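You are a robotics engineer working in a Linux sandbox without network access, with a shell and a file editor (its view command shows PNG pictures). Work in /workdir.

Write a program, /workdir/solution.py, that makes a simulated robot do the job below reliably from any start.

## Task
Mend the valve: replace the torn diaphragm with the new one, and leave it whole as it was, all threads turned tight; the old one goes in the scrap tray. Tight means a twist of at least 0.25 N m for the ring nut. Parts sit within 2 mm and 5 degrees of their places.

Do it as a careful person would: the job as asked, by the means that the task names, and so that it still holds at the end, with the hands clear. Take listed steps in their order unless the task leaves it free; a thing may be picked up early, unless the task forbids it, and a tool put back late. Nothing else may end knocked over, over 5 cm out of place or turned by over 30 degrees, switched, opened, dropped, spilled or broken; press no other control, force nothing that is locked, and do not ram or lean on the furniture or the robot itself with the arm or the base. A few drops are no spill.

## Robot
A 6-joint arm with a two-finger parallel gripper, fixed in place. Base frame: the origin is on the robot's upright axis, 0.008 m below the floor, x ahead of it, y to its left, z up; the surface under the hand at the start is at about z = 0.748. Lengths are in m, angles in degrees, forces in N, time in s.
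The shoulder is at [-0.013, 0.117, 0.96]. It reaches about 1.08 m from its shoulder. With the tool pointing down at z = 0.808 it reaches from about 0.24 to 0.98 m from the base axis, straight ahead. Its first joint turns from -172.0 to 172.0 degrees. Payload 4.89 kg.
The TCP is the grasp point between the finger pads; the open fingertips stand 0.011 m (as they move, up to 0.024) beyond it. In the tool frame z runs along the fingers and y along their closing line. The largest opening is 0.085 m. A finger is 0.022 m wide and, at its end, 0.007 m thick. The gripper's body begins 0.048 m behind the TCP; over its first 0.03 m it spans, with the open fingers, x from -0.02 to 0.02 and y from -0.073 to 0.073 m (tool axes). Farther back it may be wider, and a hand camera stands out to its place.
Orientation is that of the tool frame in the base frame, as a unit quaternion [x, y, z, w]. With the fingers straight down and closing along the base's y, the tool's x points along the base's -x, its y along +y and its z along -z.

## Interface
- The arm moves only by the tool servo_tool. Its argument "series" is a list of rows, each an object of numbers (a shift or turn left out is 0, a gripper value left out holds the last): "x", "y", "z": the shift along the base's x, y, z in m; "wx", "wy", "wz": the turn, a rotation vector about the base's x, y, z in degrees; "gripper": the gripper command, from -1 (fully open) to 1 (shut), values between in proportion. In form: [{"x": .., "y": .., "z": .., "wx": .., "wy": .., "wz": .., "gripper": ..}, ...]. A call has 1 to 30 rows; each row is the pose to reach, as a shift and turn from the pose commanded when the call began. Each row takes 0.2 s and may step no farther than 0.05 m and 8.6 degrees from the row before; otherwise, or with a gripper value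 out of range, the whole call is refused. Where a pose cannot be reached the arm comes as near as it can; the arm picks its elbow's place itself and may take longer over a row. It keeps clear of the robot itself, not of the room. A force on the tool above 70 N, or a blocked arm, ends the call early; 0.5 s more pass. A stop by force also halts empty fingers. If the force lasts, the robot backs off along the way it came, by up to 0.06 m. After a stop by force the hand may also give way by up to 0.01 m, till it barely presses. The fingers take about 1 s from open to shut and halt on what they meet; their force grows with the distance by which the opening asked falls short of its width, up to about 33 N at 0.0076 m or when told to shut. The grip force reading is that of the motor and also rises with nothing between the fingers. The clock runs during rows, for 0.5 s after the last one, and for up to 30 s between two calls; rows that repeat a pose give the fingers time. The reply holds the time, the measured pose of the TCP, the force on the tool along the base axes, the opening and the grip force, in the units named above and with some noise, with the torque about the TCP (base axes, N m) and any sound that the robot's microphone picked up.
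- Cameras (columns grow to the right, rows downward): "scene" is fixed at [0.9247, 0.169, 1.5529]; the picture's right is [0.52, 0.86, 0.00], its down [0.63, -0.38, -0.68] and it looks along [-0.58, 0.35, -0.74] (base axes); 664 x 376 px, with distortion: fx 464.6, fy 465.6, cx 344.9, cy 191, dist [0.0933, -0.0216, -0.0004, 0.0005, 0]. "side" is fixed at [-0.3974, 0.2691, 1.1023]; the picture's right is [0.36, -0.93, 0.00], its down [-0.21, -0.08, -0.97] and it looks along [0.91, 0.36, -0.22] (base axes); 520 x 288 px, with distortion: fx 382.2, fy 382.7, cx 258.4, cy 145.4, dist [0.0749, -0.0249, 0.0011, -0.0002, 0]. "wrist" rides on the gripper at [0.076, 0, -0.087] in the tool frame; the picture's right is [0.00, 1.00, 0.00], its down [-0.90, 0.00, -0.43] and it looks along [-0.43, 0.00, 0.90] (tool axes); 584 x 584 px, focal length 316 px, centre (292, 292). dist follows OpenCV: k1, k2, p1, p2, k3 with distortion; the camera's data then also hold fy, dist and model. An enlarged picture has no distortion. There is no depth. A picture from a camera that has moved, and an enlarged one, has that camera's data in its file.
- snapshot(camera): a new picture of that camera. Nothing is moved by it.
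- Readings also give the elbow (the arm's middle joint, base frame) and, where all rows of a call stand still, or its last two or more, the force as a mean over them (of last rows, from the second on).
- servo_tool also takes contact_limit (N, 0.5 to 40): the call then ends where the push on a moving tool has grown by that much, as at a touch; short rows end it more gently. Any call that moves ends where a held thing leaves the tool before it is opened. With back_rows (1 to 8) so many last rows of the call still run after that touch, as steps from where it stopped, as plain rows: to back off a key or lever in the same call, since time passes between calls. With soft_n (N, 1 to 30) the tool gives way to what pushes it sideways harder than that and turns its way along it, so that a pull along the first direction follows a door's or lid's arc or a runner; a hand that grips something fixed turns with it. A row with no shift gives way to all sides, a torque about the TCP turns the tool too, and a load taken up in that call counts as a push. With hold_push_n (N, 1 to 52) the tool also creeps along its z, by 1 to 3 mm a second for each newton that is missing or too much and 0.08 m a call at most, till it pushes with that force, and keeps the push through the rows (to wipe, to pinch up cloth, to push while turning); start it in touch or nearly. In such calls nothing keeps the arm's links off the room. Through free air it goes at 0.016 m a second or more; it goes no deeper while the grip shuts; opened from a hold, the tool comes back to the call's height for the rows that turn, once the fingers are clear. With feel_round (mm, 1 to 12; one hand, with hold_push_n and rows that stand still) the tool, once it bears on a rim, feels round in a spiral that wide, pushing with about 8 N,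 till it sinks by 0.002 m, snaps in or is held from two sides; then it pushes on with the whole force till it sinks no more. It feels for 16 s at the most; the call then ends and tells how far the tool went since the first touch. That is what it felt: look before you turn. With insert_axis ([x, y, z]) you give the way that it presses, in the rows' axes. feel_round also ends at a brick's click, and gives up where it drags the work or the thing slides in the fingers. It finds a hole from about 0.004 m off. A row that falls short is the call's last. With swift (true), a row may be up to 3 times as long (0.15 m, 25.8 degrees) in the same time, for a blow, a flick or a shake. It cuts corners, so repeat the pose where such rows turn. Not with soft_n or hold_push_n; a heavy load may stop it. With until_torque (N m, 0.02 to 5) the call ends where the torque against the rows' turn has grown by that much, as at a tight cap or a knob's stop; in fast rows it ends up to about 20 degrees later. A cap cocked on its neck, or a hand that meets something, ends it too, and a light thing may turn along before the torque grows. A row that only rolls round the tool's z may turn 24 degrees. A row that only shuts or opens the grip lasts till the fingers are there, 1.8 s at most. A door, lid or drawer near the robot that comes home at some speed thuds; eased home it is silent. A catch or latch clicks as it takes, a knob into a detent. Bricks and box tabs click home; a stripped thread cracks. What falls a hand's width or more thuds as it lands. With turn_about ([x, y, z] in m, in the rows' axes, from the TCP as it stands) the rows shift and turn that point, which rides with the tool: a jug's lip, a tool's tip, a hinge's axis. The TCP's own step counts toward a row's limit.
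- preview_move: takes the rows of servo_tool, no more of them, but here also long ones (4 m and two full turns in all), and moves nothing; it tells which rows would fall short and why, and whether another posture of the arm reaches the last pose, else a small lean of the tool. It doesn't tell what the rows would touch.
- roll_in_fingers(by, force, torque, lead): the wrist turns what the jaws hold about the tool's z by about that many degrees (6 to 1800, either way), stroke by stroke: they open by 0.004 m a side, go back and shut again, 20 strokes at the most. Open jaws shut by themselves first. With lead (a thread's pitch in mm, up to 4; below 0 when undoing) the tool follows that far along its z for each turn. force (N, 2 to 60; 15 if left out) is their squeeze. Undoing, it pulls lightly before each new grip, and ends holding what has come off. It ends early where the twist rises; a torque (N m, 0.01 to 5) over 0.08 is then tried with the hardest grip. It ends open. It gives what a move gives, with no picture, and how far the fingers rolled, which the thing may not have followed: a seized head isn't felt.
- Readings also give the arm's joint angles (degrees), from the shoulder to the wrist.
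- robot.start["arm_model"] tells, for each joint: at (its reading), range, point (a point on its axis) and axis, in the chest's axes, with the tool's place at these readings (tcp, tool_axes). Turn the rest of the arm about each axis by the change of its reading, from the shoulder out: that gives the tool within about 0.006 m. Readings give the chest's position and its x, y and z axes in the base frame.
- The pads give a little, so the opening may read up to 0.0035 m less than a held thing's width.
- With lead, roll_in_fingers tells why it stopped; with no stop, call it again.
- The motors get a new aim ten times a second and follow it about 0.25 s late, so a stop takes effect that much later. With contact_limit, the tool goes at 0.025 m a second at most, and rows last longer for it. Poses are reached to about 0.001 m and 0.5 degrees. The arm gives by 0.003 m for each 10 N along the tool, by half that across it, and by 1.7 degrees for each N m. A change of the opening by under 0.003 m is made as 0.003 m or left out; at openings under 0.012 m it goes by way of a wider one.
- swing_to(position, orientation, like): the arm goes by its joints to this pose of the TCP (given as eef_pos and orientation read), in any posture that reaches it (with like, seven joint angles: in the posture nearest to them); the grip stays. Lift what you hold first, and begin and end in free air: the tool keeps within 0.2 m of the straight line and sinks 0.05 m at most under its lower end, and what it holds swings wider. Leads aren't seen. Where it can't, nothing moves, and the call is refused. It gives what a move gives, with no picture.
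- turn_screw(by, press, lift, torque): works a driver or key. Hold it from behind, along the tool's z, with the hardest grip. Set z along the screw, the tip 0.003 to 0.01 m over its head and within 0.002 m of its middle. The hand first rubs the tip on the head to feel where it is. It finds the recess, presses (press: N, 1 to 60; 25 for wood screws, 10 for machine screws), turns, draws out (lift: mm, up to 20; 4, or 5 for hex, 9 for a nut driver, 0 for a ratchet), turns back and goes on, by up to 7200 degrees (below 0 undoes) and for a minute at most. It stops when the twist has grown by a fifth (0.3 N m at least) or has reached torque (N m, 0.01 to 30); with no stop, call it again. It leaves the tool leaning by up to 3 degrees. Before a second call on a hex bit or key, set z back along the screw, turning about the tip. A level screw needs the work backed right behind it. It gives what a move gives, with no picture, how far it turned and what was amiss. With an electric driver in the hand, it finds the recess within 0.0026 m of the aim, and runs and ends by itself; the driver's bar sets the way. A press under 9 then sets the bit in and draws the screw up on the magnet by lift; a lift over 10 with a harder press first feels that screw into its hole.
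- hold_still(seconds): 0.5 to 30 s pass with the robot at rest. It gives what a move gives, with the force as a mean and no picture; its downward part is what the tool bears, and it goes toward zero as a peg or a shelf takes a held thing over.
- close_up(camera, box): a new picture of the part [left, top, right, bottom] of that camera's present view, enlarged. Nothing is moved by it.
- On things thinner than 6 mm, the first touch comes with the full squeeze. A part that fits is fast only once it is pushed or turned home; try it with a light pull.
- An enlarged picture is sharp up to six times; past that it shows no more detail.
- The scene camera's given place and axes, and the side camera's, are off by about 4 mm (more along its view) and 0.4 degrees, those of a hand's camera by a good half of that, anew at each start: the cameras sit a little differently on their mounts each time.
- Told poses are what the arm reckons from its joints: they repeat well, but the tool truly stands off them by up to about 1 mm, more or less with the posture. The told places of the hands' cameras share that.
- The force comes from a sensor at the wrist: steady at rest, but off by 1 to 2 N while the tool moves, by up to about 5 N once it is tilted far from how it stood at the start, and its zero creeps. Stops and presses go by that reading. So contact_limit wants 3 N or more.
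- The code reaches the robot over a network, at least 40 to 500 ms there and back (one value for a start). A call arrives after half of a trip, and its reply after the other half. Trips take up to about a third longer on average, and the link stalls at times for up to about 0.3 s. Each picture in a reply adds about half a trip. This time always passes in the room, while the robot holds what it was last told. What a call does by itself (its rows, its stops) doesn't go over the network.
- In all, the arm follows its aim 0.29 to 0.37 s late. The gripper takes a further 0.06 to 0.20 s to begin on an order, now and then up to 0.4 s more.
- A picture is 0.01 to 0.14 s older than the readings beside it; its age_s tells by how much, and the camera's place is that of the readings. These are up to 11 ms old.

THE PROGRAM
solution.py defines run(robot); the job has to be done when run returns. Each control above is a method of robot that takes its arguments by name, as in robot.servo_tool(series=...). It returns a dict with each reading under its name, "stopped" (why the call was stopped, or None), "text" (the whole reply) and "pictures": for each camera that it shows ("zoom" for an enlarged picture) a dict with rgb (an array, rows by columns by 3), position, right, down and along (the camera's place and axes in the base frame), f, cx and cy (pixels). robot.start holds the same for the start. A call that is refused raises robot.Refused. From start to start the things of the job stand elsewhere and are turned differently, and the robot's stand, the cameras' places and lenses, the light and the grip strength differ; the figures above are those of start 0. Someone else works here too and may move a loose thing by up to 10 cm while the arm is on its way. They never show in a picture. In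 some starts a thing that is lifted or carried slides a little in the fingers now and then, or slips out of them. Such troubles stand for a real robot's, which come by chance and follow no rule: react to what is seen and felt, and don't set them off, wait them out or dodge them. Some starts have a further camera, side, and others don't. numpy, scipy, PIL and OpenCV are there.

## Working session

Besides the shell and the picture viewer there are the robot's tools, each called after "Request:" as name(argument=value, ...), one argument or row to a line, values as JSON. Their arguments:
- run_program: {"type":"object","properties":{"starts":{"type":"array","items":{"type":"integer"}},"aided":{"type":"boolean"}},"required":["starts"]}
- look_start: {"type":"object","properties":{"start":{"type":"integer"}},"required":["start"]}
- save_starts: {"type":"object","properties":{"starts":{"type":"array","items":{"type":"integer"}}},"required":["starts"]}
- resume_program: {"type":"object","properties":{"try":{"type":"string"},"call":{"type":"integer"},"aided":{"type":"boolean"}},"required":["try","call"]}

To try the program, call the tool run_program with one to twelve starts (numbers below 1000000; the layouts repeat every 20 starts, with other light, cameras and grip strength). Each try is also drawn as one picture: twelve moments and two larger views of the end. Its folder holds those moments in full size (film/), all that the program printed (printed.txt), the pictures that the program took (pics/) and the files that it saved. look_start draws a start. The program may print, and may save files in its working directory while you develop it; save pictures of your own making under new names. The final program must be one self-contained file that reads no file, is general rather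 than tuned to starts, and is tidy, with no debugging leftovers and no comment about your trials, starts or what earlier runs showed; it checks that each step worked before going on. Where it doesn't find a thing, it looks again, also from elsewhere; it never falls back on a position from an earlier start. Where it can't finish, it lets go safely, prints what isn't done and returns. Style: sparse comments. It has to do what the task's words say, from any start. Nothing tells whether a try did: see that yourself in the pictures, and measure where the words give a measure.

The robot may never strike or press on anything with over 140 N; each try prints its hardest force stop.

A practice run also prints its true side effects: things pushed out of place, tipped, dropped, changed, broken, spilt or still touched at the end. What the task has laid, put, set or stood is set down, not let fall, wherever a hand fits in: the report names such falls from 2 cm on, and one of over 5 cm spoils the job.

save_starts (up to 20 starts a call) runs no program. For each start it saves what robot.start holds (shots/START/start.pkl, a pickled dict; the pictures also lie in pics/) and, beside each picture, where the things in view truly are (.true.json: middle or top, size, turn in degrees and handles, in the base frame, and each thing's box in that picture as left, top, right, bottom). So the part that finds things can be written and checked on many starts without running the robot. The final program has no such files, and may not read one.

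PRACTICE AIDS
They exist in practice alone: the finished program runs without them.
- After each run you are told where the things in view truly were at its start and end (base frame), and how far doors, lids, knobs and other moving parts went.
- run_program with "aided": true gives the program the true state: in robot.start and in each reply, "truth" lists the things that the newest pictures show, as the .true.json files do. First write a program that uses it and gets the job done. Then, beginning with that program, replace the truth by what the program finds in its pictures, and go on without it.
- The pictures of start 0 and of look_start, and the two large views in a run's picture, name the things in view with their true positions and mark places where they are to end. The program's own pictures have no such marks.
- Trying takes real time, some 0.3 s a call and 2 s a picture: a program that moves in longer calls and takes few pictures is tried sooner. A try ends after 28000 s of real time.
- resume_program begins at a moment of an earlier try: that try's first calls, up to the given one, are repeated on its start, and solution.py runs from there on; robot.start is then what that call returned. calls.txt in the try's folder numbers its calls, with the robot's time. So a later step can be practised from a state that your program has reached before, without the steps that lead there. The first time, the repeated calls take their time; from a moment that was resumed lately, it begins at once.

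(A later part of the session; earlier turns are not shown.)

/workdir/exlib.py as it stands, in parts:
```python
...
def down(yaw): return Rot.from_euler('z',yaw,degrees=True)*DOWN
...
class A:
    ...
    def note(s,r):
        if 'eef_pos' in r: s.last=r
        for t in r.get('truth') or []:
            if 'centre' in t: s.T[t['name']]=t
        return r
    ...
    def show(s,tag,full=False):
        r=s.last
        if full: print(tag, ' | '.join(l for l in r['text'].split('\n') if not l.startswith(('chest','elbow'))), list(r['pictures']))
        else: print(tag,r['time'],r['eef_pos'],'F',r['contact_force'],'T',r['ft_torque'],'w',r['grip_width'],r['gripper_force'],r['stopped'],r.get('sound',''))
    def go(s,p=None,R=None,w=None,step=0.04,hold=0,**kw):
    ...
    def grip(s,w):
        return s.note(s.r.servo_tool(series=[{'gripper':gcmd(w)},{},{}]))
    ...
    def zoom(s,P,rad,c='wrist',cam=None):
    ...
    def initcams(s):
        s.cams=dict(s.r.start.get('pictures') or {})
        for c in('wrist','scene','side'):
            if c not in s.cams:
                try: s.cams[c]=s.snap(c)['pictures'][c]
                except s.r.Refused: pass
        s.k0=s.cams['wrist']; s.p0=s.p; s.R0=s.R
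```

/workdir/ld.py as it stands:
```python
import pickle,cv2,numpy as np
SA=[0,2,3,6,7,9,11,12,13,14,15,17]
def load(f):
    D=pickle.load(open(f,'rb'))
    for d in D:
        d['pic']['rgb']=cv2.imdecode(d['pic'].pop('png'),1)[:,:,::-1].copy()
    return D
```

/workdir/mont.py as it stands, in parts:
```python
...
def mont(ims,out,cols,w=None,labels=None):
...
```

View /workdir/tmp/m.png

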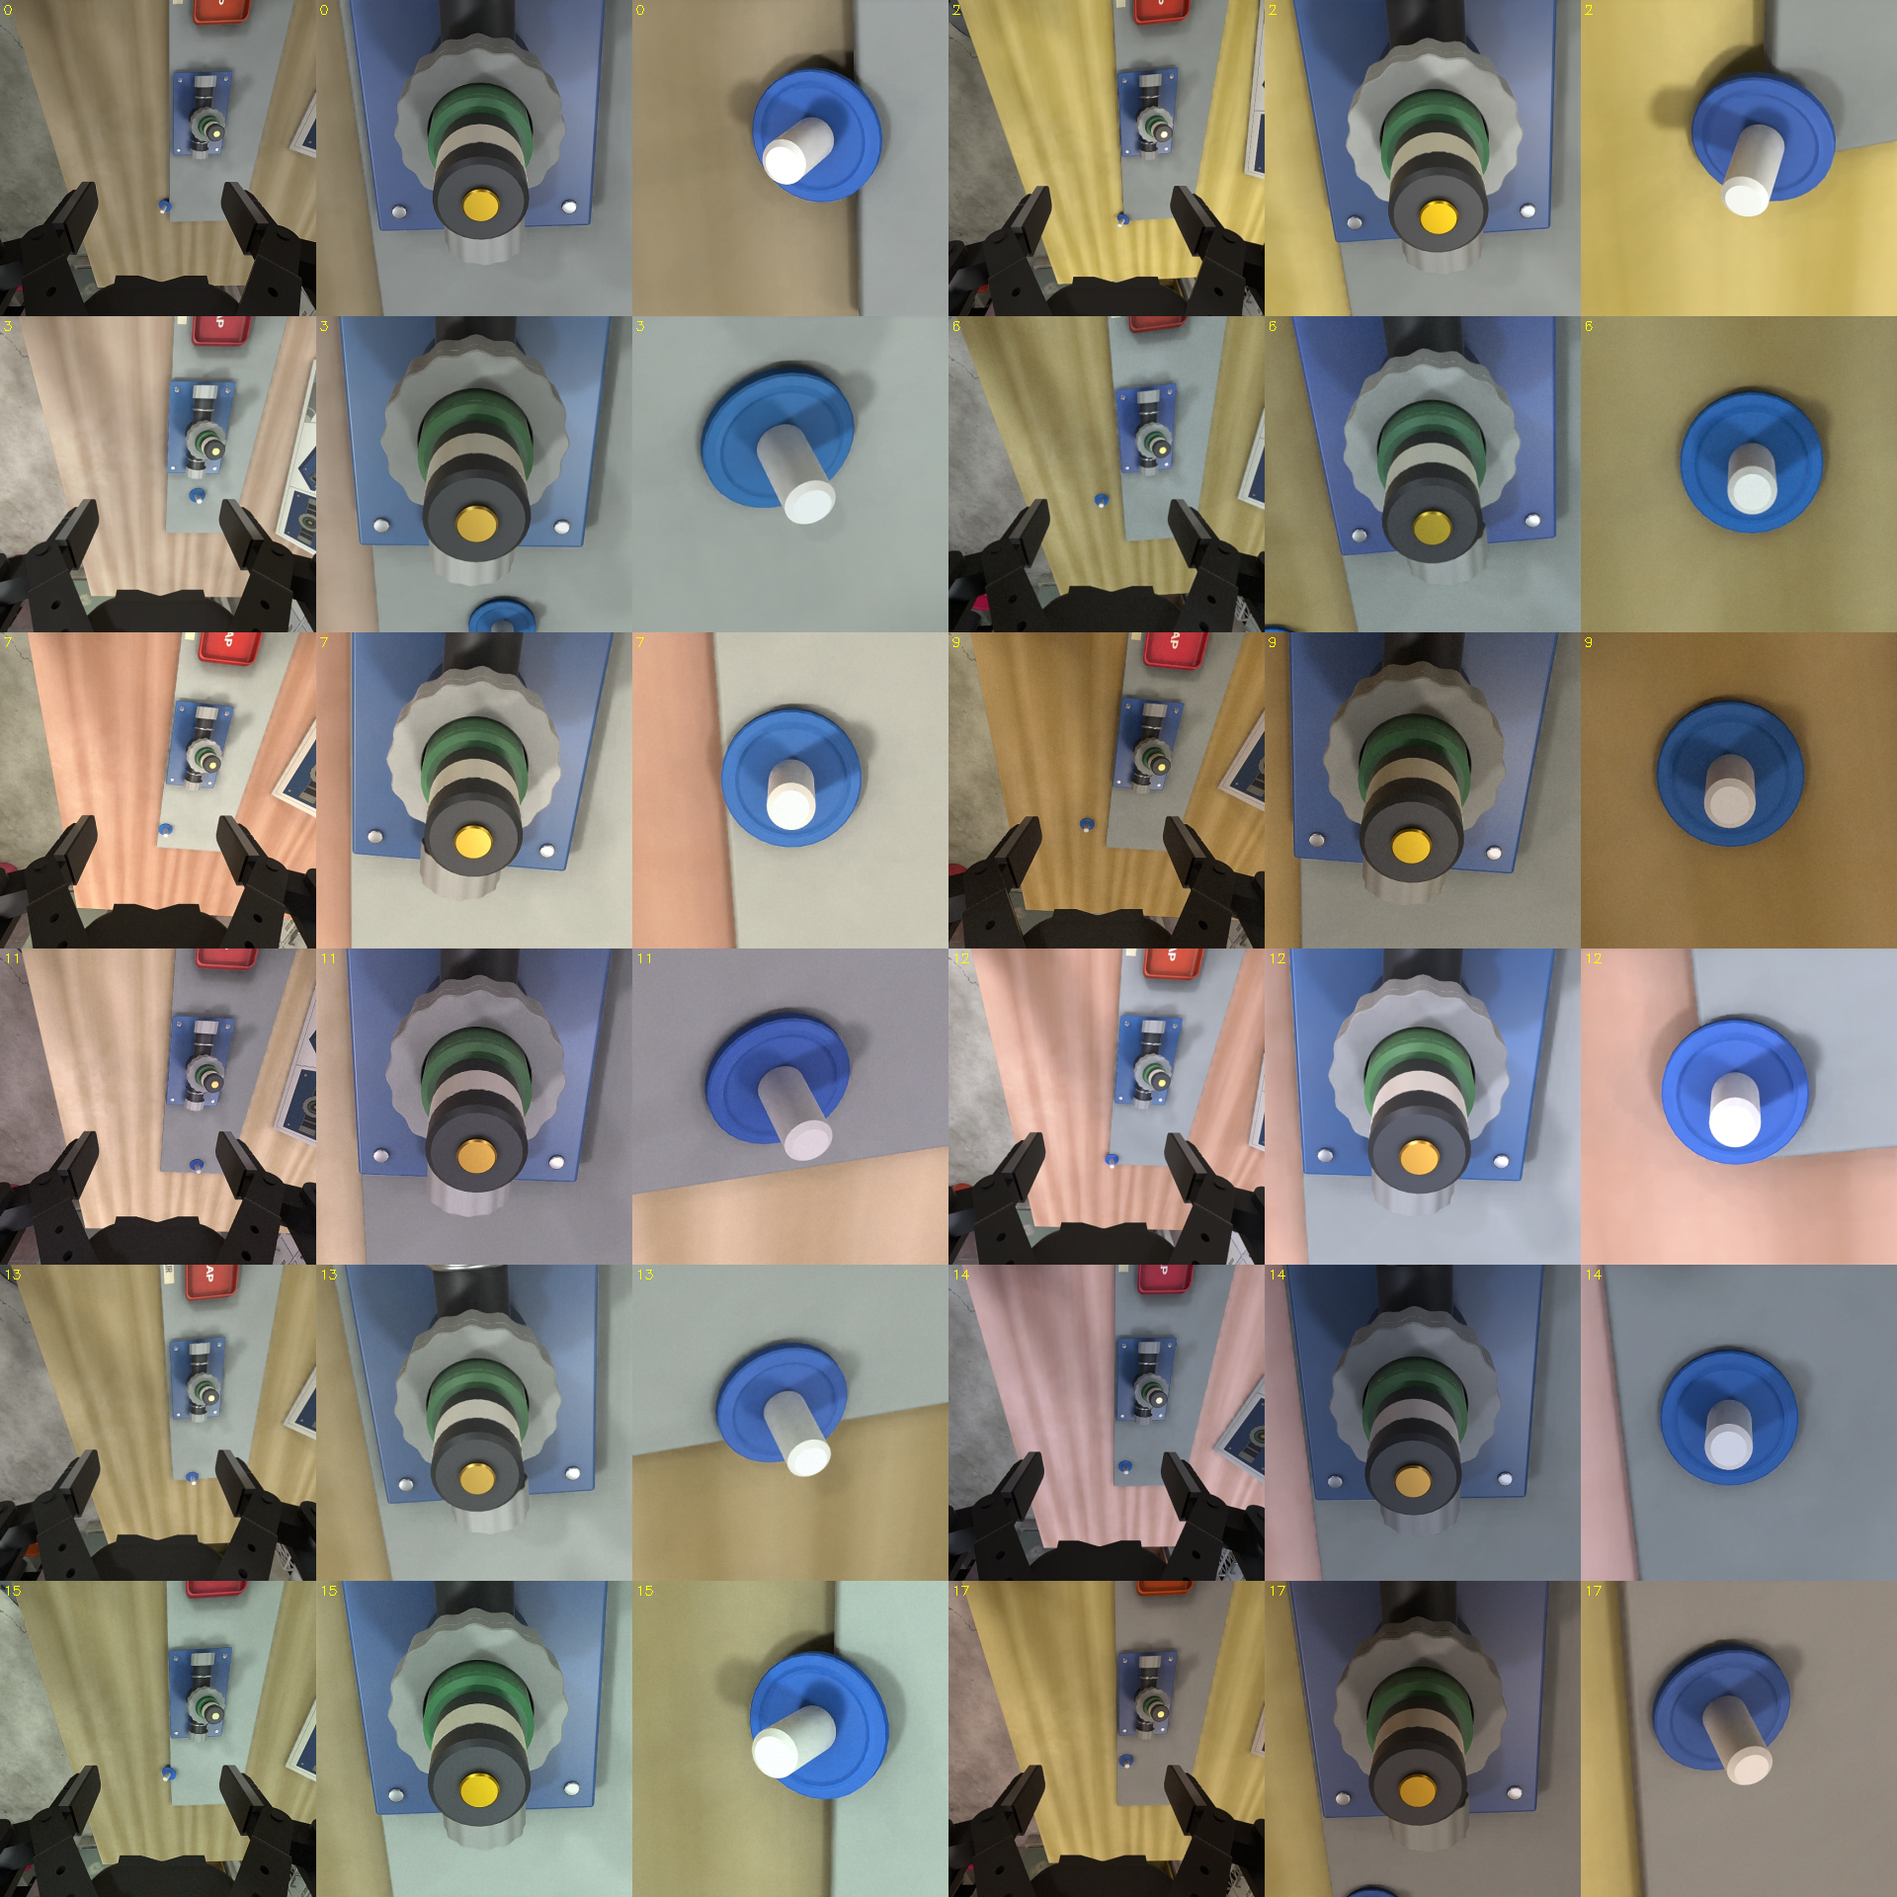

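```bash
cd /workdir; cat >> exlib.py <<'EOF'
    D=[]
    def keep(s,tag,r):
        for k,p in r['pictures'].items():
            p=dict(p); p['png']=cv2.imencode('.png',p.pop('rgb')[:,:,::-1])[1]
            s.D.append(dict(tag=tag,pic=p,pos=s.last['eef_pos'],ori=s.last['orientation'],w=s.last['grip_width'],j=s.last['joint angles'],truth=dict(s.T)))
        pickle.dump(s.D,open('data.pkl','wb'))
    def full(s,tag): s.keep(tag,s.note(s.r.close_up(camera='wrist',box=[0,0,584,584])))
_log=open('log.txt','a')
def print(*a):
    _log.write(' '.join(map(str,a))+'\n'); _log.flush()
EOF
cat > ex1.py <<'EOF'
def run(robot):
    a=A(robot); a.note(robot.hold_still(seconds=0.5)); a.initcams()
    c=np.array([0.428,0.557,0.826])
    a.go([c[0],c[1],0.90],down(120)); a.go([c[0],c[1],0.88],down(45),w=0.05,hold=2)
    # positioning scatter
    for name,d,n in [('z',[0,0,-0.002],6),('still',[0,0,0],3),('x',[0.0002,0,0],10),('x',[-0.0002,0,0],10),('X',[0.001,0,0],5),('X',[-0.001,0,0],5),('z',[0,0,0.002],6)]:
        for i in range(n):
            a.note(robot.servo_tool(series=[dict(zip('xyz',d))]*2)); print(name,d,a.last['eef_pos'],a.last['orientation'])
    def views(tag,P,rad):
        for yaw,tilt,d in [(120,0,0.06),(45,30,0.06),(-30,0,0.05),(45,0,0.04)]:
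            R=down(yaw)*Rot.from_euler('y',-tilt,degrees=True)
            a.go(P-R.apply([0,0,d]),R,hold=2,w=0.085); a.keep(tag,a.zoom(P-[0,0,0.012],rad))
    def hand(tag,rad):
        a.go(hold=1); a.keep(tag,a.zoom(a.p+a.R.apply([0,0,0.02]),rad)); a.keep(tag+'_side',a.zoom(a.p+a.R.apply([0,0,0.02]),0.04,'side'))
    views('spring_in',c+[0,0,0.01],0.032)
    a.go([c[0],c[1],0.8495],down(45),w=0.035); a.go(hold=2); a.grip(0); a.show('spring',1); hand('spring_grip',0.025)
    a.go(a.p+[0,0,0.04],contact_limit=8); a.show('lift',1); hand('spring_hand',0.025)
    a.go([0.43,0.42,a.p[2]]); hand('spring_hand',0.025); a.go([0.43,0.42,0.795]); a.go([0.43,0.42,0.775],contact_limit=3); a.show('set',1); hand('spring_set',0.025)
    a.grip(0.035); a.go(a.p+[0,0,0.05]); views('spring_table',np.array([0.43,0.42,0.769]),0.025)
    a.go(a.p+[0,0,0.08]); a.go(c+[0,0,0.06])
    views('old_in',c+[0,0,0.01],0.032)
    a.go([c[0],c[1],0.8495],down(45),w=0.03); a.go(hold=2); a.grip(0); a.show('old',1); hand('old_grip',0.028)
    a.go(a.p+[0,0,0.04],contact_limit=15); a.show('lift',1); hand('old_hand',0.028)
    a.go([0.229,0.57,a.p[2]]); a.go([0.229,0.57,0.815]); a.go([0.229,0.57,0.79],contact_limit=3); a.show('set',1)
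    a.grip(0.03); a.go(a.p+[0,0,0.1]); a.keep('old_tray',a.zoom([0.229,0.57,0.77],0.07))
    a.go(c+[0,0,0.06]); views('empty',c,0.035)
    a.go(c+[0,0,0.06]); a.go([0.572,0.629,0.9]); a.go([0.649,0.628,0.9]); views('bonnet_table',np.array([0.649,0.628,0.818]),0.055)
    a.go([0.572,0.629,0.86],hold=2); a.keep('nut_table',a.zoom([0.572,0.629,0.77],0.04))
    a.go([0.572,0.629,0.86],down(-30),hold=2); a.keep('nut_table',a.zoom([0.572,0.629,0.77],0.04))
    a.go([0.572,0.629,0.86],down(120),hold=2); a.keep('nut_table',a.zoom([0.572,0.629,0.77],0.04))
    a.go([0.33,0.6,0.93],down(-90)*Rot.from_euler('y',50,degrees=True)) if 0 else None
    a.go([0.31,0.68,0.96],down(83)*Rot.from_euler('y',-35,degrees=True),hold=2); a.full('leaflet')
    for b in ([60,60,300,300],[290,60,530,300],[60,200,300,440]):
        a.keep('leaflet',robot.close_up(camera='wrist',box=b))
EOF
cat exlib.py ex1.py > solution.py
```

```text
(no output)
```

Request:
resume_program(
  try="005_start0",
  call=37,
  aided=true,
)

```text
start 0: the program ran to its end; ended at 378 s after 145 calls; force stops 0; side effects: none; picture: runs/007_start0/film.png
truly, at the start (base frame, m): diaphragm middle [0.659, 0.49, 0.766], turned 24.0 degrees; valve bonnet middle [0.428, 0.557, 0.846], turned 2.0 degrees; ring nut middle [0.428, 0.557, 0.823], turned 2.0 degrees; scrap tray top [0.229, 0.57, 0.762], turned 2.0 degrees; sprinkler valve body middle [0.428, 0.557, 0.79], turned 2.0 degrees; scrap tray middle [0.229, 0.57, 0.767], turned 2.0 degrees; valve repair board middle [0.427, 0.596, 0.753], turned 2.0 degrees
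truly, at the end (base frame, m): diaphragm middle [0.659, 0.49, 0.766], turned 24.0 degrees; valve spring middle [0.229, 0.57, 0.772], turned 2.0 degrees; valve bonnet middle [0.431, 0.42, 0.778], turned -92.0 degrees; ring nut middle [0.572, 0.629, 0.767], turned -142.0 degrees; torn diaphragm middle [0.428, 0.557, 0.825], turned 2.0 degrees; scrap tray top [0.229, 0.57, 0.762], turned 2.0 degrees; valve leaflet middle [0.303, 0.884, 0.881], turned -7.0 degrees; scrap tray middle [0.229, 0.57, 0.767], turned 2.0 degrees; sprinkler valve body middle [0.428, 0.557, 0.79], turned 2.0 degrees; valve repair board middle [0.427, 0.596, 0.753], turned 2.0 degrees
```

```bash
cd /workdir; cp runs/007_start0/data.pkl data/b0.pkl; cut -c1-330 runs/007_start0/log.txt; python3 - <<'EOF'
from ld import *; from mont import mont
D=load('data/b0.pkl')
mont([d['pic']['rgb'][:,:,::-1] for d in D],'tmp/m.png',8,250,[f"{i} {d['tag']}" for i,d in enumerate(D)])
EOF
```

```text
z [0, 0, -0.002] [0.4286, 0.5571, 0.8786] [-0.383, 0.924, 0.001, -0.001]
z [0, 0, -0.002] [0.4285, 0.5572, 0.8764] [-0.383, 0.924, 0.001, -0.001]
z [0, 0, -0.002] [0.4284, 0.557, 0.8742] [-0.383, 0.924, 0.001, -0.002]
z [0, 0, -0.002] [0.4284, 0.5571, 0.8723] [-0.383, 0.924, 0.001, -0.002]
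z [0, 0, -0.002] [0.4283, 0.5571, 0.8704] [-0.383, 0.924, 0.001, -0.002]
z [0, 0, -0.002] [0.4286, 0.5569, 0.8681] [-0.383, 0.924, 0.001, -0.002]
still [0, 0, 0] [0.4286, 0.557, 0.8682] [-0.383, 0.924, 0.001, -0.002]
still [0, 0, 0] [0.4286, 0.5569, 0.8682] [-0.383, 0.924, 0.001, -0.002]
still [0, 0, 0] [0.4286, 0.5569, 0.8682] [-0.383, 0.924, 0.001, -0.002]
x [0.0002, 0, 0] [0.4287, 0.5569, 0.8682] [-0.383, 0.924, 0.001, -0.002]
x [0.0002, 0, 0] [0.4292, 0.5564, 0.8684] [-0.383, 0.924, 0.001, -0.002]
x [0.0002, 0, 0] [0.4292, 0.5564, 0.8684] [-0.383, 0.924, 0.001, -0.002]
x [0.0002, 0, 0] [0.4292, 0.5564, 0.8684] [-0.383, 0.924, 0.001, -0.002]
x [0.0002, 0, 0] [0.4292, 0.5564, 0.8684] [-0.383, 0.924, 0.001, -0.002]
x [0.0002, 0, 0] [0.4292, 0.5564, 0.8684] [-0.383, 0.924, 0.001, -0.002]
x [0.0002, 0, 0] [0.4292, 0.5564, 0.8684] [-0.383, 0.924, 0.001, -0.002]
x [0.0002, 0, 0] [0.4302, 0.5559, 0.8681] [-0.383, 0.924, 0.001, -0.002]
x [0.0002, 0, 0] [0.4302, 0.5559, 0.8681] [-0.383, 0.924, 0.001, -0.002]
x [0.0002, 0, 0] [0.4306, 0.5569, 0.8684] [-0.383, 0.924, 0.001, -0.002]
x [-0.0002, 0, 0] [0.4306, 0.5569, 0.8684] [-0.383, 0.924, 0.001, -0.002]
x [-0.0002, 0, 0] [0.4306, 0.5569, 0.8684] [-0.383, 0.924, 0.001, -0.002]
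x [-0.0002, 0, 0] [0.4307, 0.5569, 0.8684] [-0.383, 0.924, 0.001, -0.002]
x [-0.0002, 0, 0] [0.4302, 0.5559, 0.8683] [-0.383, 0.924, 0.001, -0.002]
x [-0.0002, 0, 0] [0.4291, 0.5567, 0.8681] [-0.383, 0.924, 0.001, -0.002]
x [-0.0002, 0, 0] [0.4291, 0.5566, 0.8681] [-0.383, 0.924, 0.001, -0.002]
x [-0.0002, 0, 0] [0.4291, 0.5567, 0.8681] [-0.383, 0.924, 0.001, -0.002]
x [-0.0002, 0, 0] [0.4291, 0.5566, 0.8681] [-0.383, 0.924, 0.001, -0.002]
x [-0.0002, 0, 0] [0.4291, 0.5567, 0.8681] [-0.383, 0.924, 0.001, -0.002]
x [-0.0002, 0, 0] [0.4291, 0.5566, 0.8681] [-0.383, 0.924, 0.001, -0.002]
X [0.001, 0, 0] [0.4292, 0.5566, 0.8681] [-0.383, 0.924, 0.001, -0.002]
X [0.001, 0, 0] [0.4305, 0.557, 0.8683] [-0.383, 0.924, 0.001, -0.002]
X [0.001, 0, 0] [0.4316, 0.5564, 0.8683] [-0.383, 0.924, 0.001, -0.002]
X [0.001, 0, 0] [0.4329, 0.5566, 0.8682] [-0.383, 0.924, 0.001, -0.002]
X [0.001, 0, 0] [0.4337, 0.5561, 0.8683] [-0.383, 0.924, 0.001, -0.002]
X [-0.001, 0, 0] [0.4326, 0.5568, 0.8682] [-0.383, 0.924, 0.001, -0.002]
X [-0.001, 0, 0] [0.4315, 0.5564, 0.8683] [-0.383, 0.924, 0.001, -0.002]
X [-0.001, 0, 0] [0.4307, 0.5571, 0.8682] [-0.383, 0.924, 0.001, -0.002]
X [-0.001, 0, 0] [0.4292, 0.5565, 0.8682] [-0.383, 0.924, 0.001, -0.002]
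X [-0.001, 0, 0] [0.4292, 0.5565, 0.8681] [-0.383, 0.924, 0.001, -0.002]
z [0, 0, 0.002] [0.4292, 0.5564, 0.8704] [-0.383, 0.924, 0.001, -0.001]
z [0, 0, 0.002] [0.4293, 0.5568, 0.8722] [-0.383, 0.924, 0.001, -0.001]
z [0, 0, 0.002] [0.4293, 0.5566, 0.8743] [-0.383, 0.924, 0.001, -0.001]
z [0, 0, 0.002] [0.4292, 0.5566, 0.8765] [-0.383, 0.924, 0.001, -0.002]
z [0, 0, 0.002] [0.4291, 0.5567, 0.8781] [-0.383, 0.924, 0.001, -0.002]
z [0, 0, 0.002] [0.429, 0.5567, 0.8801] [-0.383, 0.924, 0.001, -0.002]
spring time: 250.4 | eef_pos: [0.4276, 0.5569, 0.8495] | orientation: [-0.382, 0.924, -0.001, -0.003] | contact_force: [0.8, 0.3, 0.8] | mean force: [0.69, 0.28, 0.54] | ft_torque: [-0.07, 0.09, 0.0] | grip_width: 0.0312 | gripper_force: 32.6 | joint angles: [45.0, 33.3, 0.0, 91.4, 124.3, 90.0, 0.1] | joints allow a turn about t
lift time: 255.0 | eef_pos: [0.4271, 0.557, 0.8894] | orientation: [-0.382, 0.924, -0.001, -0.003] | contact_force: [0.4, 1.0, -1.7] | ft_torque: [-0.13, 0.08, -0.01] | grip_width: 0.0312 | gripper_force: 32.8 | joint angles: [45.0, 30.4, 0.0, 89.4, 119.3, 90.0, 0.1] | joints allow a turn about the tool's z of: [170.0, -170.0] [
set time: 264.3 | eef_pos: [0.4304, 0.4201, 0.7815] | orientation: [-0.382, 0.924, 0.0, -0.002] | contact_force: [0.7, 1.0, 1.7] | ft_torque: [-0.14, 0.06, -0.01] | grip_width: 0.0312 | gripper_force: 33.1 | joint angles: [34.7, 28.6, 0.0, 113.4, 141.8, 89.9, -10.2] | joints allow a turn about the tool's z of: [180.0, -160.0] | 
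old time: 307.9 | eef_pos: [0.4283, 0.557, 0.8499] | orientation: [-0.382, 0.924, 0.001, -0.001] | contact_force: [1.2, 0.4, -0.7] | mean force: [1.02, 0.48, -0.9] | ft_torque: [-0.03, 0.18, 0.01] | grip_width: 0.0189 | gripper_force: 32.5 | joint angles: [44.9, 33.2, 0.0, 91.6, 124.7, 89.9, 0.0] | joints allow a turn about the 
lift time: 312.5 | eef_pos: [0.4279, 0.5567, 0.8894] | orientation: [-0.382, 0.924, 0.001, -0.001] | contact_force: [0.9, 0.8, -0.7] | ft_torque: [-0.09, 0.14, 0.0] | grip_width: 0.0189 | gripper_force: 33.1 | joint angles: [44.9, 30.3, 0.0, 89.6, 119.8, 89.9, 0.0] | joints allow a turn about the tool's z of: [170.0, -170.0] []
set time: 320.0 | eef_pos: [0.2293, 0.5698, 0.7955] | orientation: [-0.382, 0.924, 0.001, -0.001] | contact_force: [0.1, 0.8, 0.7] | ft_torque: [-0.09, 0.02, 0.0] | grip_width: 0.0189 | gripper_force: 33.7 | joint angles: [60.4, 30.3, 0.0, 107.2, 137.5, 89.9, 15.5] | joints allow a turn about the tool's z of: [160.0, -190.0] | s
```

View /workdir/tmp/m.png

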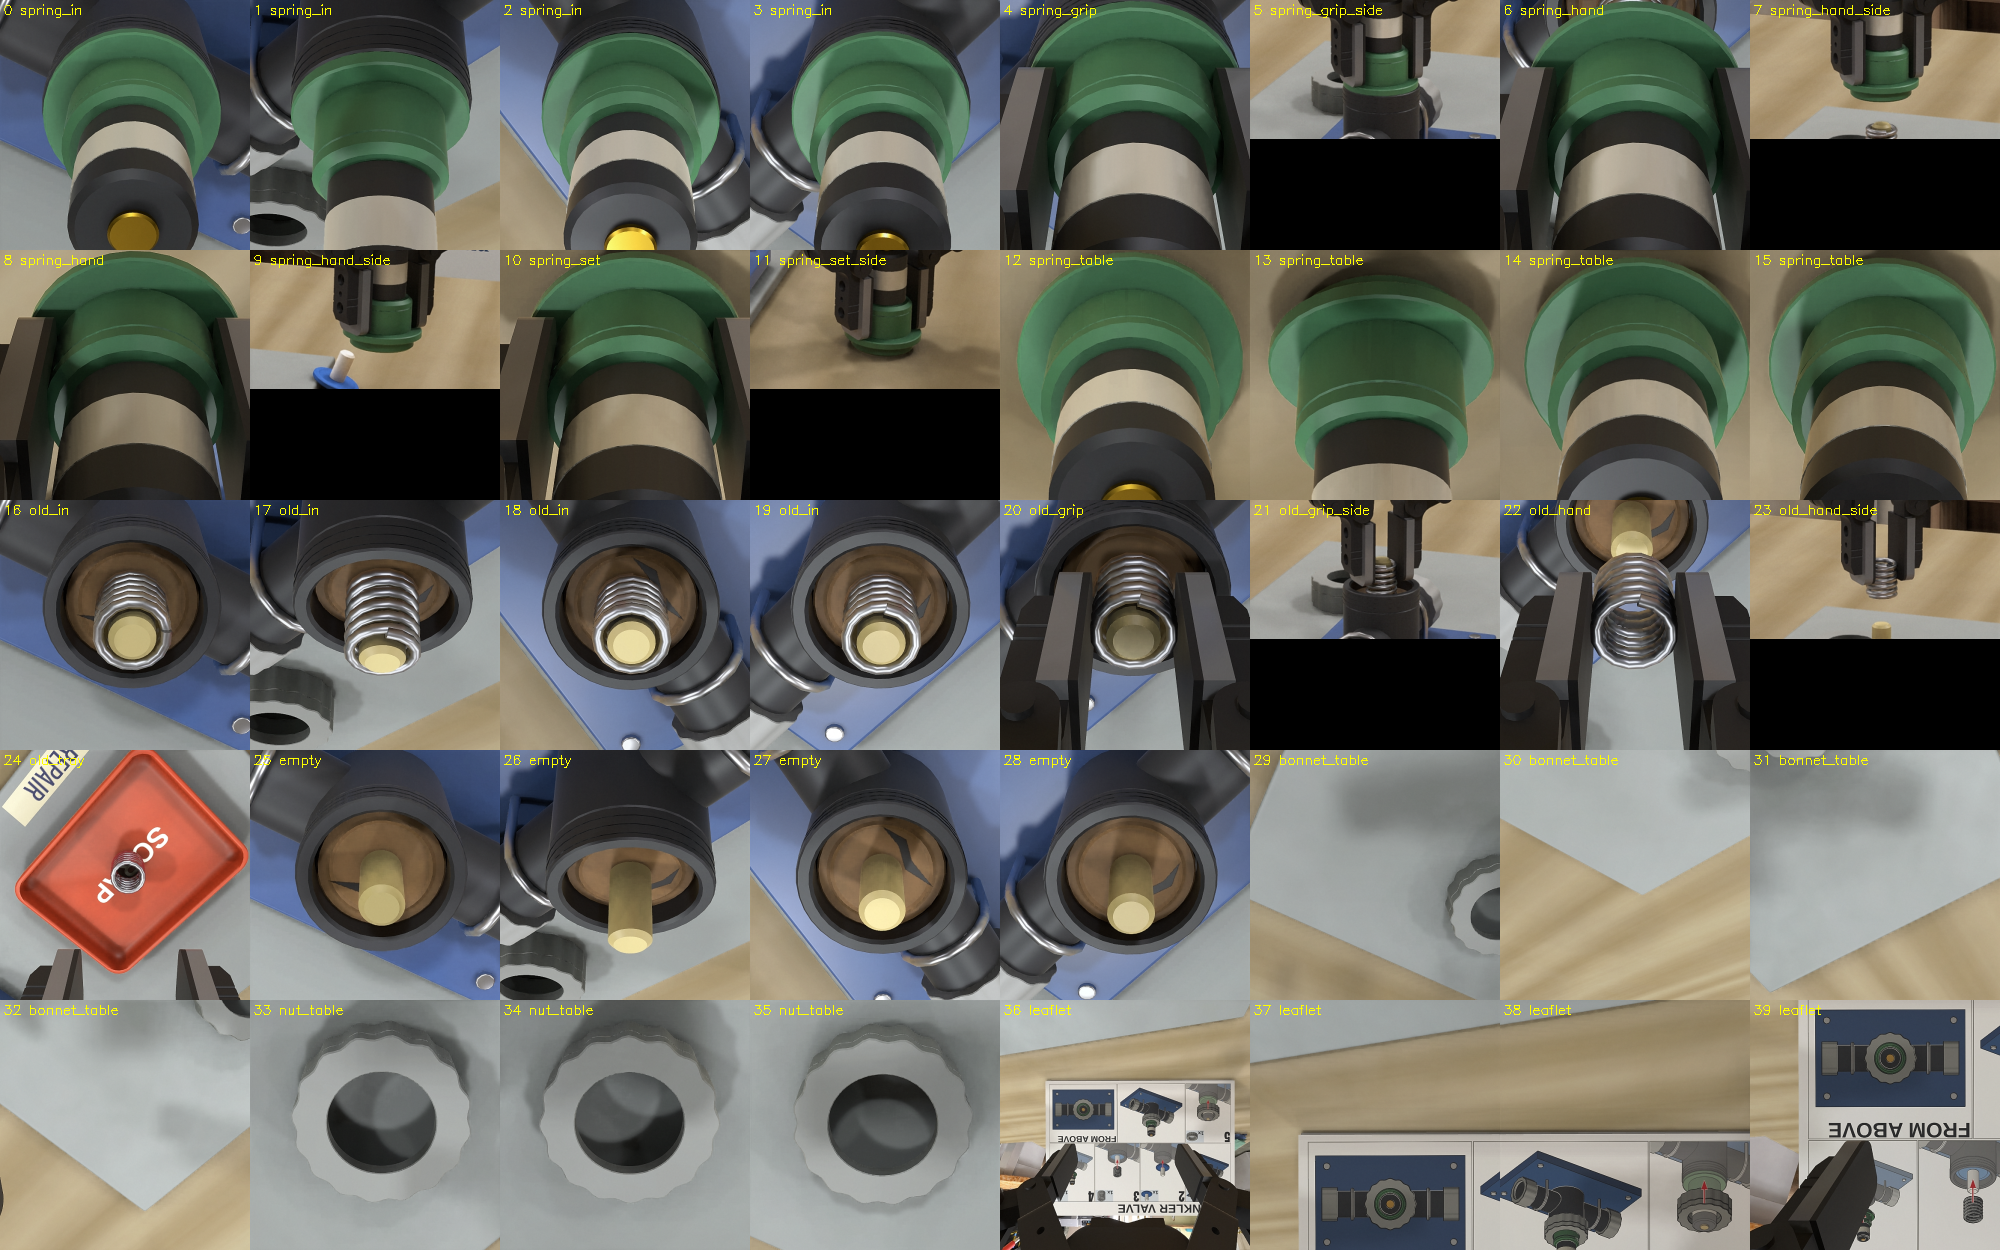

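```bash
cd /workdir; python3 - <<'EOF'
from ld import *; from mont import mont
D=load('data/b0.pkl')
ims=[D[i]['pic']['rgb'][:,:,::-1] for i in (17,22,26,13,33)]
ims.append(D[9]['pic']['rgb'][:,116:404,::-1])
mont(ims,'tmp/m.png',3,584)
EOF
```

```text
(no output)
```

View /workdir/tmp/m.png

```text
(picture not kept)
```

```bash
cd /workdir; cat > cal0.py <<'EOF'
from ld import *
from scipy.spatial.transform import Rotation as Rot
from scipy.optimize import least_squares
np.set_printoptions(precision=2,suppress=True,linewidth=200)
def cam(p,x=np.zeros(6)):
    R=np.array([p['right'],p['down'],p['along']]).T
    R=Rot.from_matrix(R).as_matrix()
    return np.array(p['position'])*1000+R@x[:3], R@Rot.from_rotvec(x[3:6],degrees=True).as_matrix()
def proj(p,X,x=np.zeros(6)):
    c,R=cam(p,x); v=(X-c)@R
    return np.stack([p['cx']-.5+p['f']*v[...,0]/v[...,2],p['cy']-.5+p['f']*v[...,1]/v[...,2]],-1)
def gold(p,G):
    u=proj(p,G); im=p['rgb'].astype(float)
    y=(im[...,0]+im[...,1])/2-im[...,2]
    t=y[int(u[1])-8:int(u[1])+8,int(u[0])-8:int(u[0])+8].max()*0.7
    n,l,st,ce=cv2.connectedComponentsWithStats((y>t).astype(np.uint8))
    k=min([k for k in range(1,n) if st[k,4]>300],key=lambda k:np.linalg.norm(ce[k]-u))
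    return ce[k]
def calib(s):
    D=load(f'data/a{s}.pkl'); V=[d['pic'] for d in D if d['tag']=='cal']
    b=D[5]['truth']['valve bonnet']; G=np.array([*b['centre'][:2],b['foot_top_z'][1]])*1000
    U=[gold(p,G) for p in V]
    f=lambda x:np.r_[np.concatenate([proj(p,G+x[6:],x)-u for p,u in zip(V,U)]),x[:3]/3,x[3:6]/.3]
    r=least_squares(f,np.zeros(9))
    return r.x,G+r.x[6:],np.abs(r.fun[:-6]).max()
if __name__=='__main__':
    for s in SA: print(s,*calib(s))
EOF
python3 cal0.py
cat > acc.py <<'EOF'
from cal0 import *
from scipy.ndimage import map_coordinates
def acc(V,x,O,rs,hs,az=100):
    out=np.zeros((len(hs),len(rs))); 
    for p in V:
        c,R=cam(p,x); a0=np.arctan2(c[1]-O[1],c[0]-O[0]); a=a0+np.radians(np.linspace(-az,az,60))
        im=cv2.GaussianBlur(np.sqrt(p['rgb'].astype(np.float32)+8),(0,0),1)
        gx=cv2.Sobel(im,-1,1,0)/8; gy=cv2.Sobel(im,-1,0,1)/8
        for i,h in enumerate(hs):
            X=O+np.stack([np.outer(rs,np.cos(a)),np.outer(rs,np.sin(a)),np.full((len(rs),len(a)),h)],-1)
            u=proj(p,X,x).astype(np.float32); t=np.gradient(u,axis=1); t/=np.linalg.norm(t,axis=2,keepdims=True)
            ax=cv2.remap(gx,u,None,1); ay=cv2.remap(gy,u,None,1)
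            gn=np.linalg.norm(ax*t[...,1:]-ay*t[...,:1],axis=2); gt=np.linalg.norm(ax*t[...,:1]+ay*t[...,1:],axis=2)
            g=np.maximum(gn-3*gt,0); out[i]+=(g/(g+.3)).mean(1)
    return out/len(V)
def peaks(A,rs,hs,n=22):
    from scipy.ndimage import maximum_filter
    ii=np.argwhere((A==maximum_filter(A,7))); ii=sorted(ii,key=lambda i:-A[tuple(i)])[:n]
    print(' '.join('(%.1f,%.1f):%.2f'%(rs[j],hs[i],A[i,j]) for i,j in sorted(ii,key=lambda i:-i[0])))
if __name__=='__main__':
    x,G,_=calib(0); A=load('data/a0.pkl'); B=load('data/b0.pkl')
    O=G-[0,0,60]; rs=np.arange(2,30,.1); hs=np.arange(-8,63,.1)
    ims=[]
    for V in ([d['pic'] for d in A[5:12]],[d['pic'] for d in B[:4]],[d['pic'] for d in B[25:29]],[d['pic'] for d in B[16:20]]):
        a=acc(V,x,O,rs,hs); peaks(a,rs,hs); ims.append((a[::-1]**2/a.max()**2*255).astype(np.uint8))
    cv2.imwrite('tmp/m.png',np.hstack(ims))
EOF
python3 acc.py
```

```text
0 [-1.56  1.71  2.89 -0.22 -0.09 -0.02  0.16 -0.19  0.29] [428.16 556.81 876.29] 0.9995188277700322
2 [-0.54  0.65  3.89 -0.19 -1.16 -0.46  0.81  0.15  2.05] [478.81 701.15 871.05] 8.978633410287102
3 [-1.05  1.06  3.35 -0.01  0.01 -0.2   0.41 -0.92 -0.97] [622.41 631.08 878.03] 5.759343935075094
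6 [-1.96  0.81 -1.66  0.04 -0.11 -0.03  0.61  0.18  0.66] [395.61 564.18 868.66] 1.0386572714000408
7 [ 0.39  0.73  1.89 -0.02 -0.01 -0.03 -0.19  0.38 -1.05] [515.81 475.38 866.95] 3.3770444376587534
9 [ 2.21  0.02  3.6  -0.17  0.03 -0.01  0.75 -0.71 -0.53] [655.75 479.29 875.47] 1.572077334898779
11 [-0.35  0.79 -1.76  0.06  0.16  0.09 -0.34  0.53  0.06] [572.66 595.53 879.06] 1.059657713239858
12 [ 0.54  0.82  1.82  0.01  0.09  0.03 -0.21 -0.16 -0.14] [459.79 471.84 872.86] 2.1645666203698397
13 [ 0.17 -0.36 -3.46 -0.02 -0.17 -0.03  0.08 -0.03  1.21] [555.08 709.97 863.21] 1.745625203390091
14 [ 3.31 -2.27  0.04 -0.41 -0.43 -0.28 -0.18 -0.39  0.4 ] [518.82 538.61 870.4 ] 12.100055420250328
15 [-1.97 -0.25  2.35 -0.12 -0.01  0.04 -0.35 -0.95 -0.86] [487.65 640.05 876.14] 1.113235250452135
17 [ 0.99 -0.18  0.79 -0.15 -0.07 -0.05  0.23 -0.34 -0.63] [584.23 605.66 866.37] 1.3411048790566724
(4.2,60.6):0.61 (4.6,59.8):0.78 (10.8,58.6):0.54 (12.2,57.2):0.57 (12.4,53.9):0.29 (12.4,53.4):0.29 (12.1,48.9):0.71 (12.4,38.0):0.73 (12.1,28.9):0.45 (14.0,28.6):0.45 (16.9,27.6):0.23 (15.9,26.7):0.56 (16.2,24.2):0.41 (16.0,23.3):0.42 (16.8,19.6):0.55 (16.1,17.0):0.54 (16.9,16.5):0.78 (16.0,16.1):0.53 (16.1,14.1):0.57 (16.0,13.6):0.57 (14.2,7.9):0.25 (13.5,5.6):0.23
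(4.7,60.1):0.41 (12.2,49.2):0.49 (12.4,38.0):0.61 (14.0,28.5):0.40 (16.0,26.8):0.39 (22.1,10.1):0.48 (22.1,9.4):0.54 (22.2,7.3):0.45 (22.0,6.3):0.47 (22.5,5.6):0.42 (21.7,4.8):0.41 (22.9,4.8):0.37 (22.9,4.4):0.37 (22.4,3.9):0.33 (22.9,2.8):0.37 (23.1,2.2):0.39 (23.0,1.7):0.39 (22.4,1.1):0.37 (22.8,-0.3):0.35 (22.9,-0.8):0.37 (22.8,-1.4):0.35 (22.3,-1.9):0.33
(4.3,22.3):0.38 (5.7,20.9):0.57 (23.0,7.0):0.31 (22.2,6.4):0.43 (19.3,6.3):0.58 (22.7,5.9):0.45 (22.1,5.5):0.37 (18.3,5.3):0.46 (22.4,4.6):0.37 (23.0,4.6):0.36 (22.9,3.9):0.34 (18.1,2.9):0.40 (23.0,2.8):0.40 (22.9,2.3):0.42 (17.3,2.2):0.38 (17.3,1.1):0.46 (17.2,0.2):0.46 (14.0,-0.4):0.28 (22.8,-0.7):0.39 (22.7,-3.6):0.32 (22.4,-4.5):0.28 (21.2,-5.8):0.28
(4.2,22.2):0.52 (5.7,20.8):0.82 (8.5,20.7):0.52 (8.5,20.0):0.54 (7.3,19.6):0.66 (7.2,19.1):0.66 (8.7,19.0):0.59 (6.9,18.7):0.66 (9.4,18.4):0.48 (9.3,14.5):0.46 (9.2,10.8):0.46 (8.9,7.9):0.50 (9.0,6.8):0.46 (8.5,6.8):0.46 (22.1,6.2):0.53 (19.2,6.1):0.72 (22.6,5.7):0.51 (18.3,5.2):0.50 (8.7,5.0):0.48 (8.7,3.8):0.49 (8.3,3.0):0.48 (17.2,0.5):0.52
```

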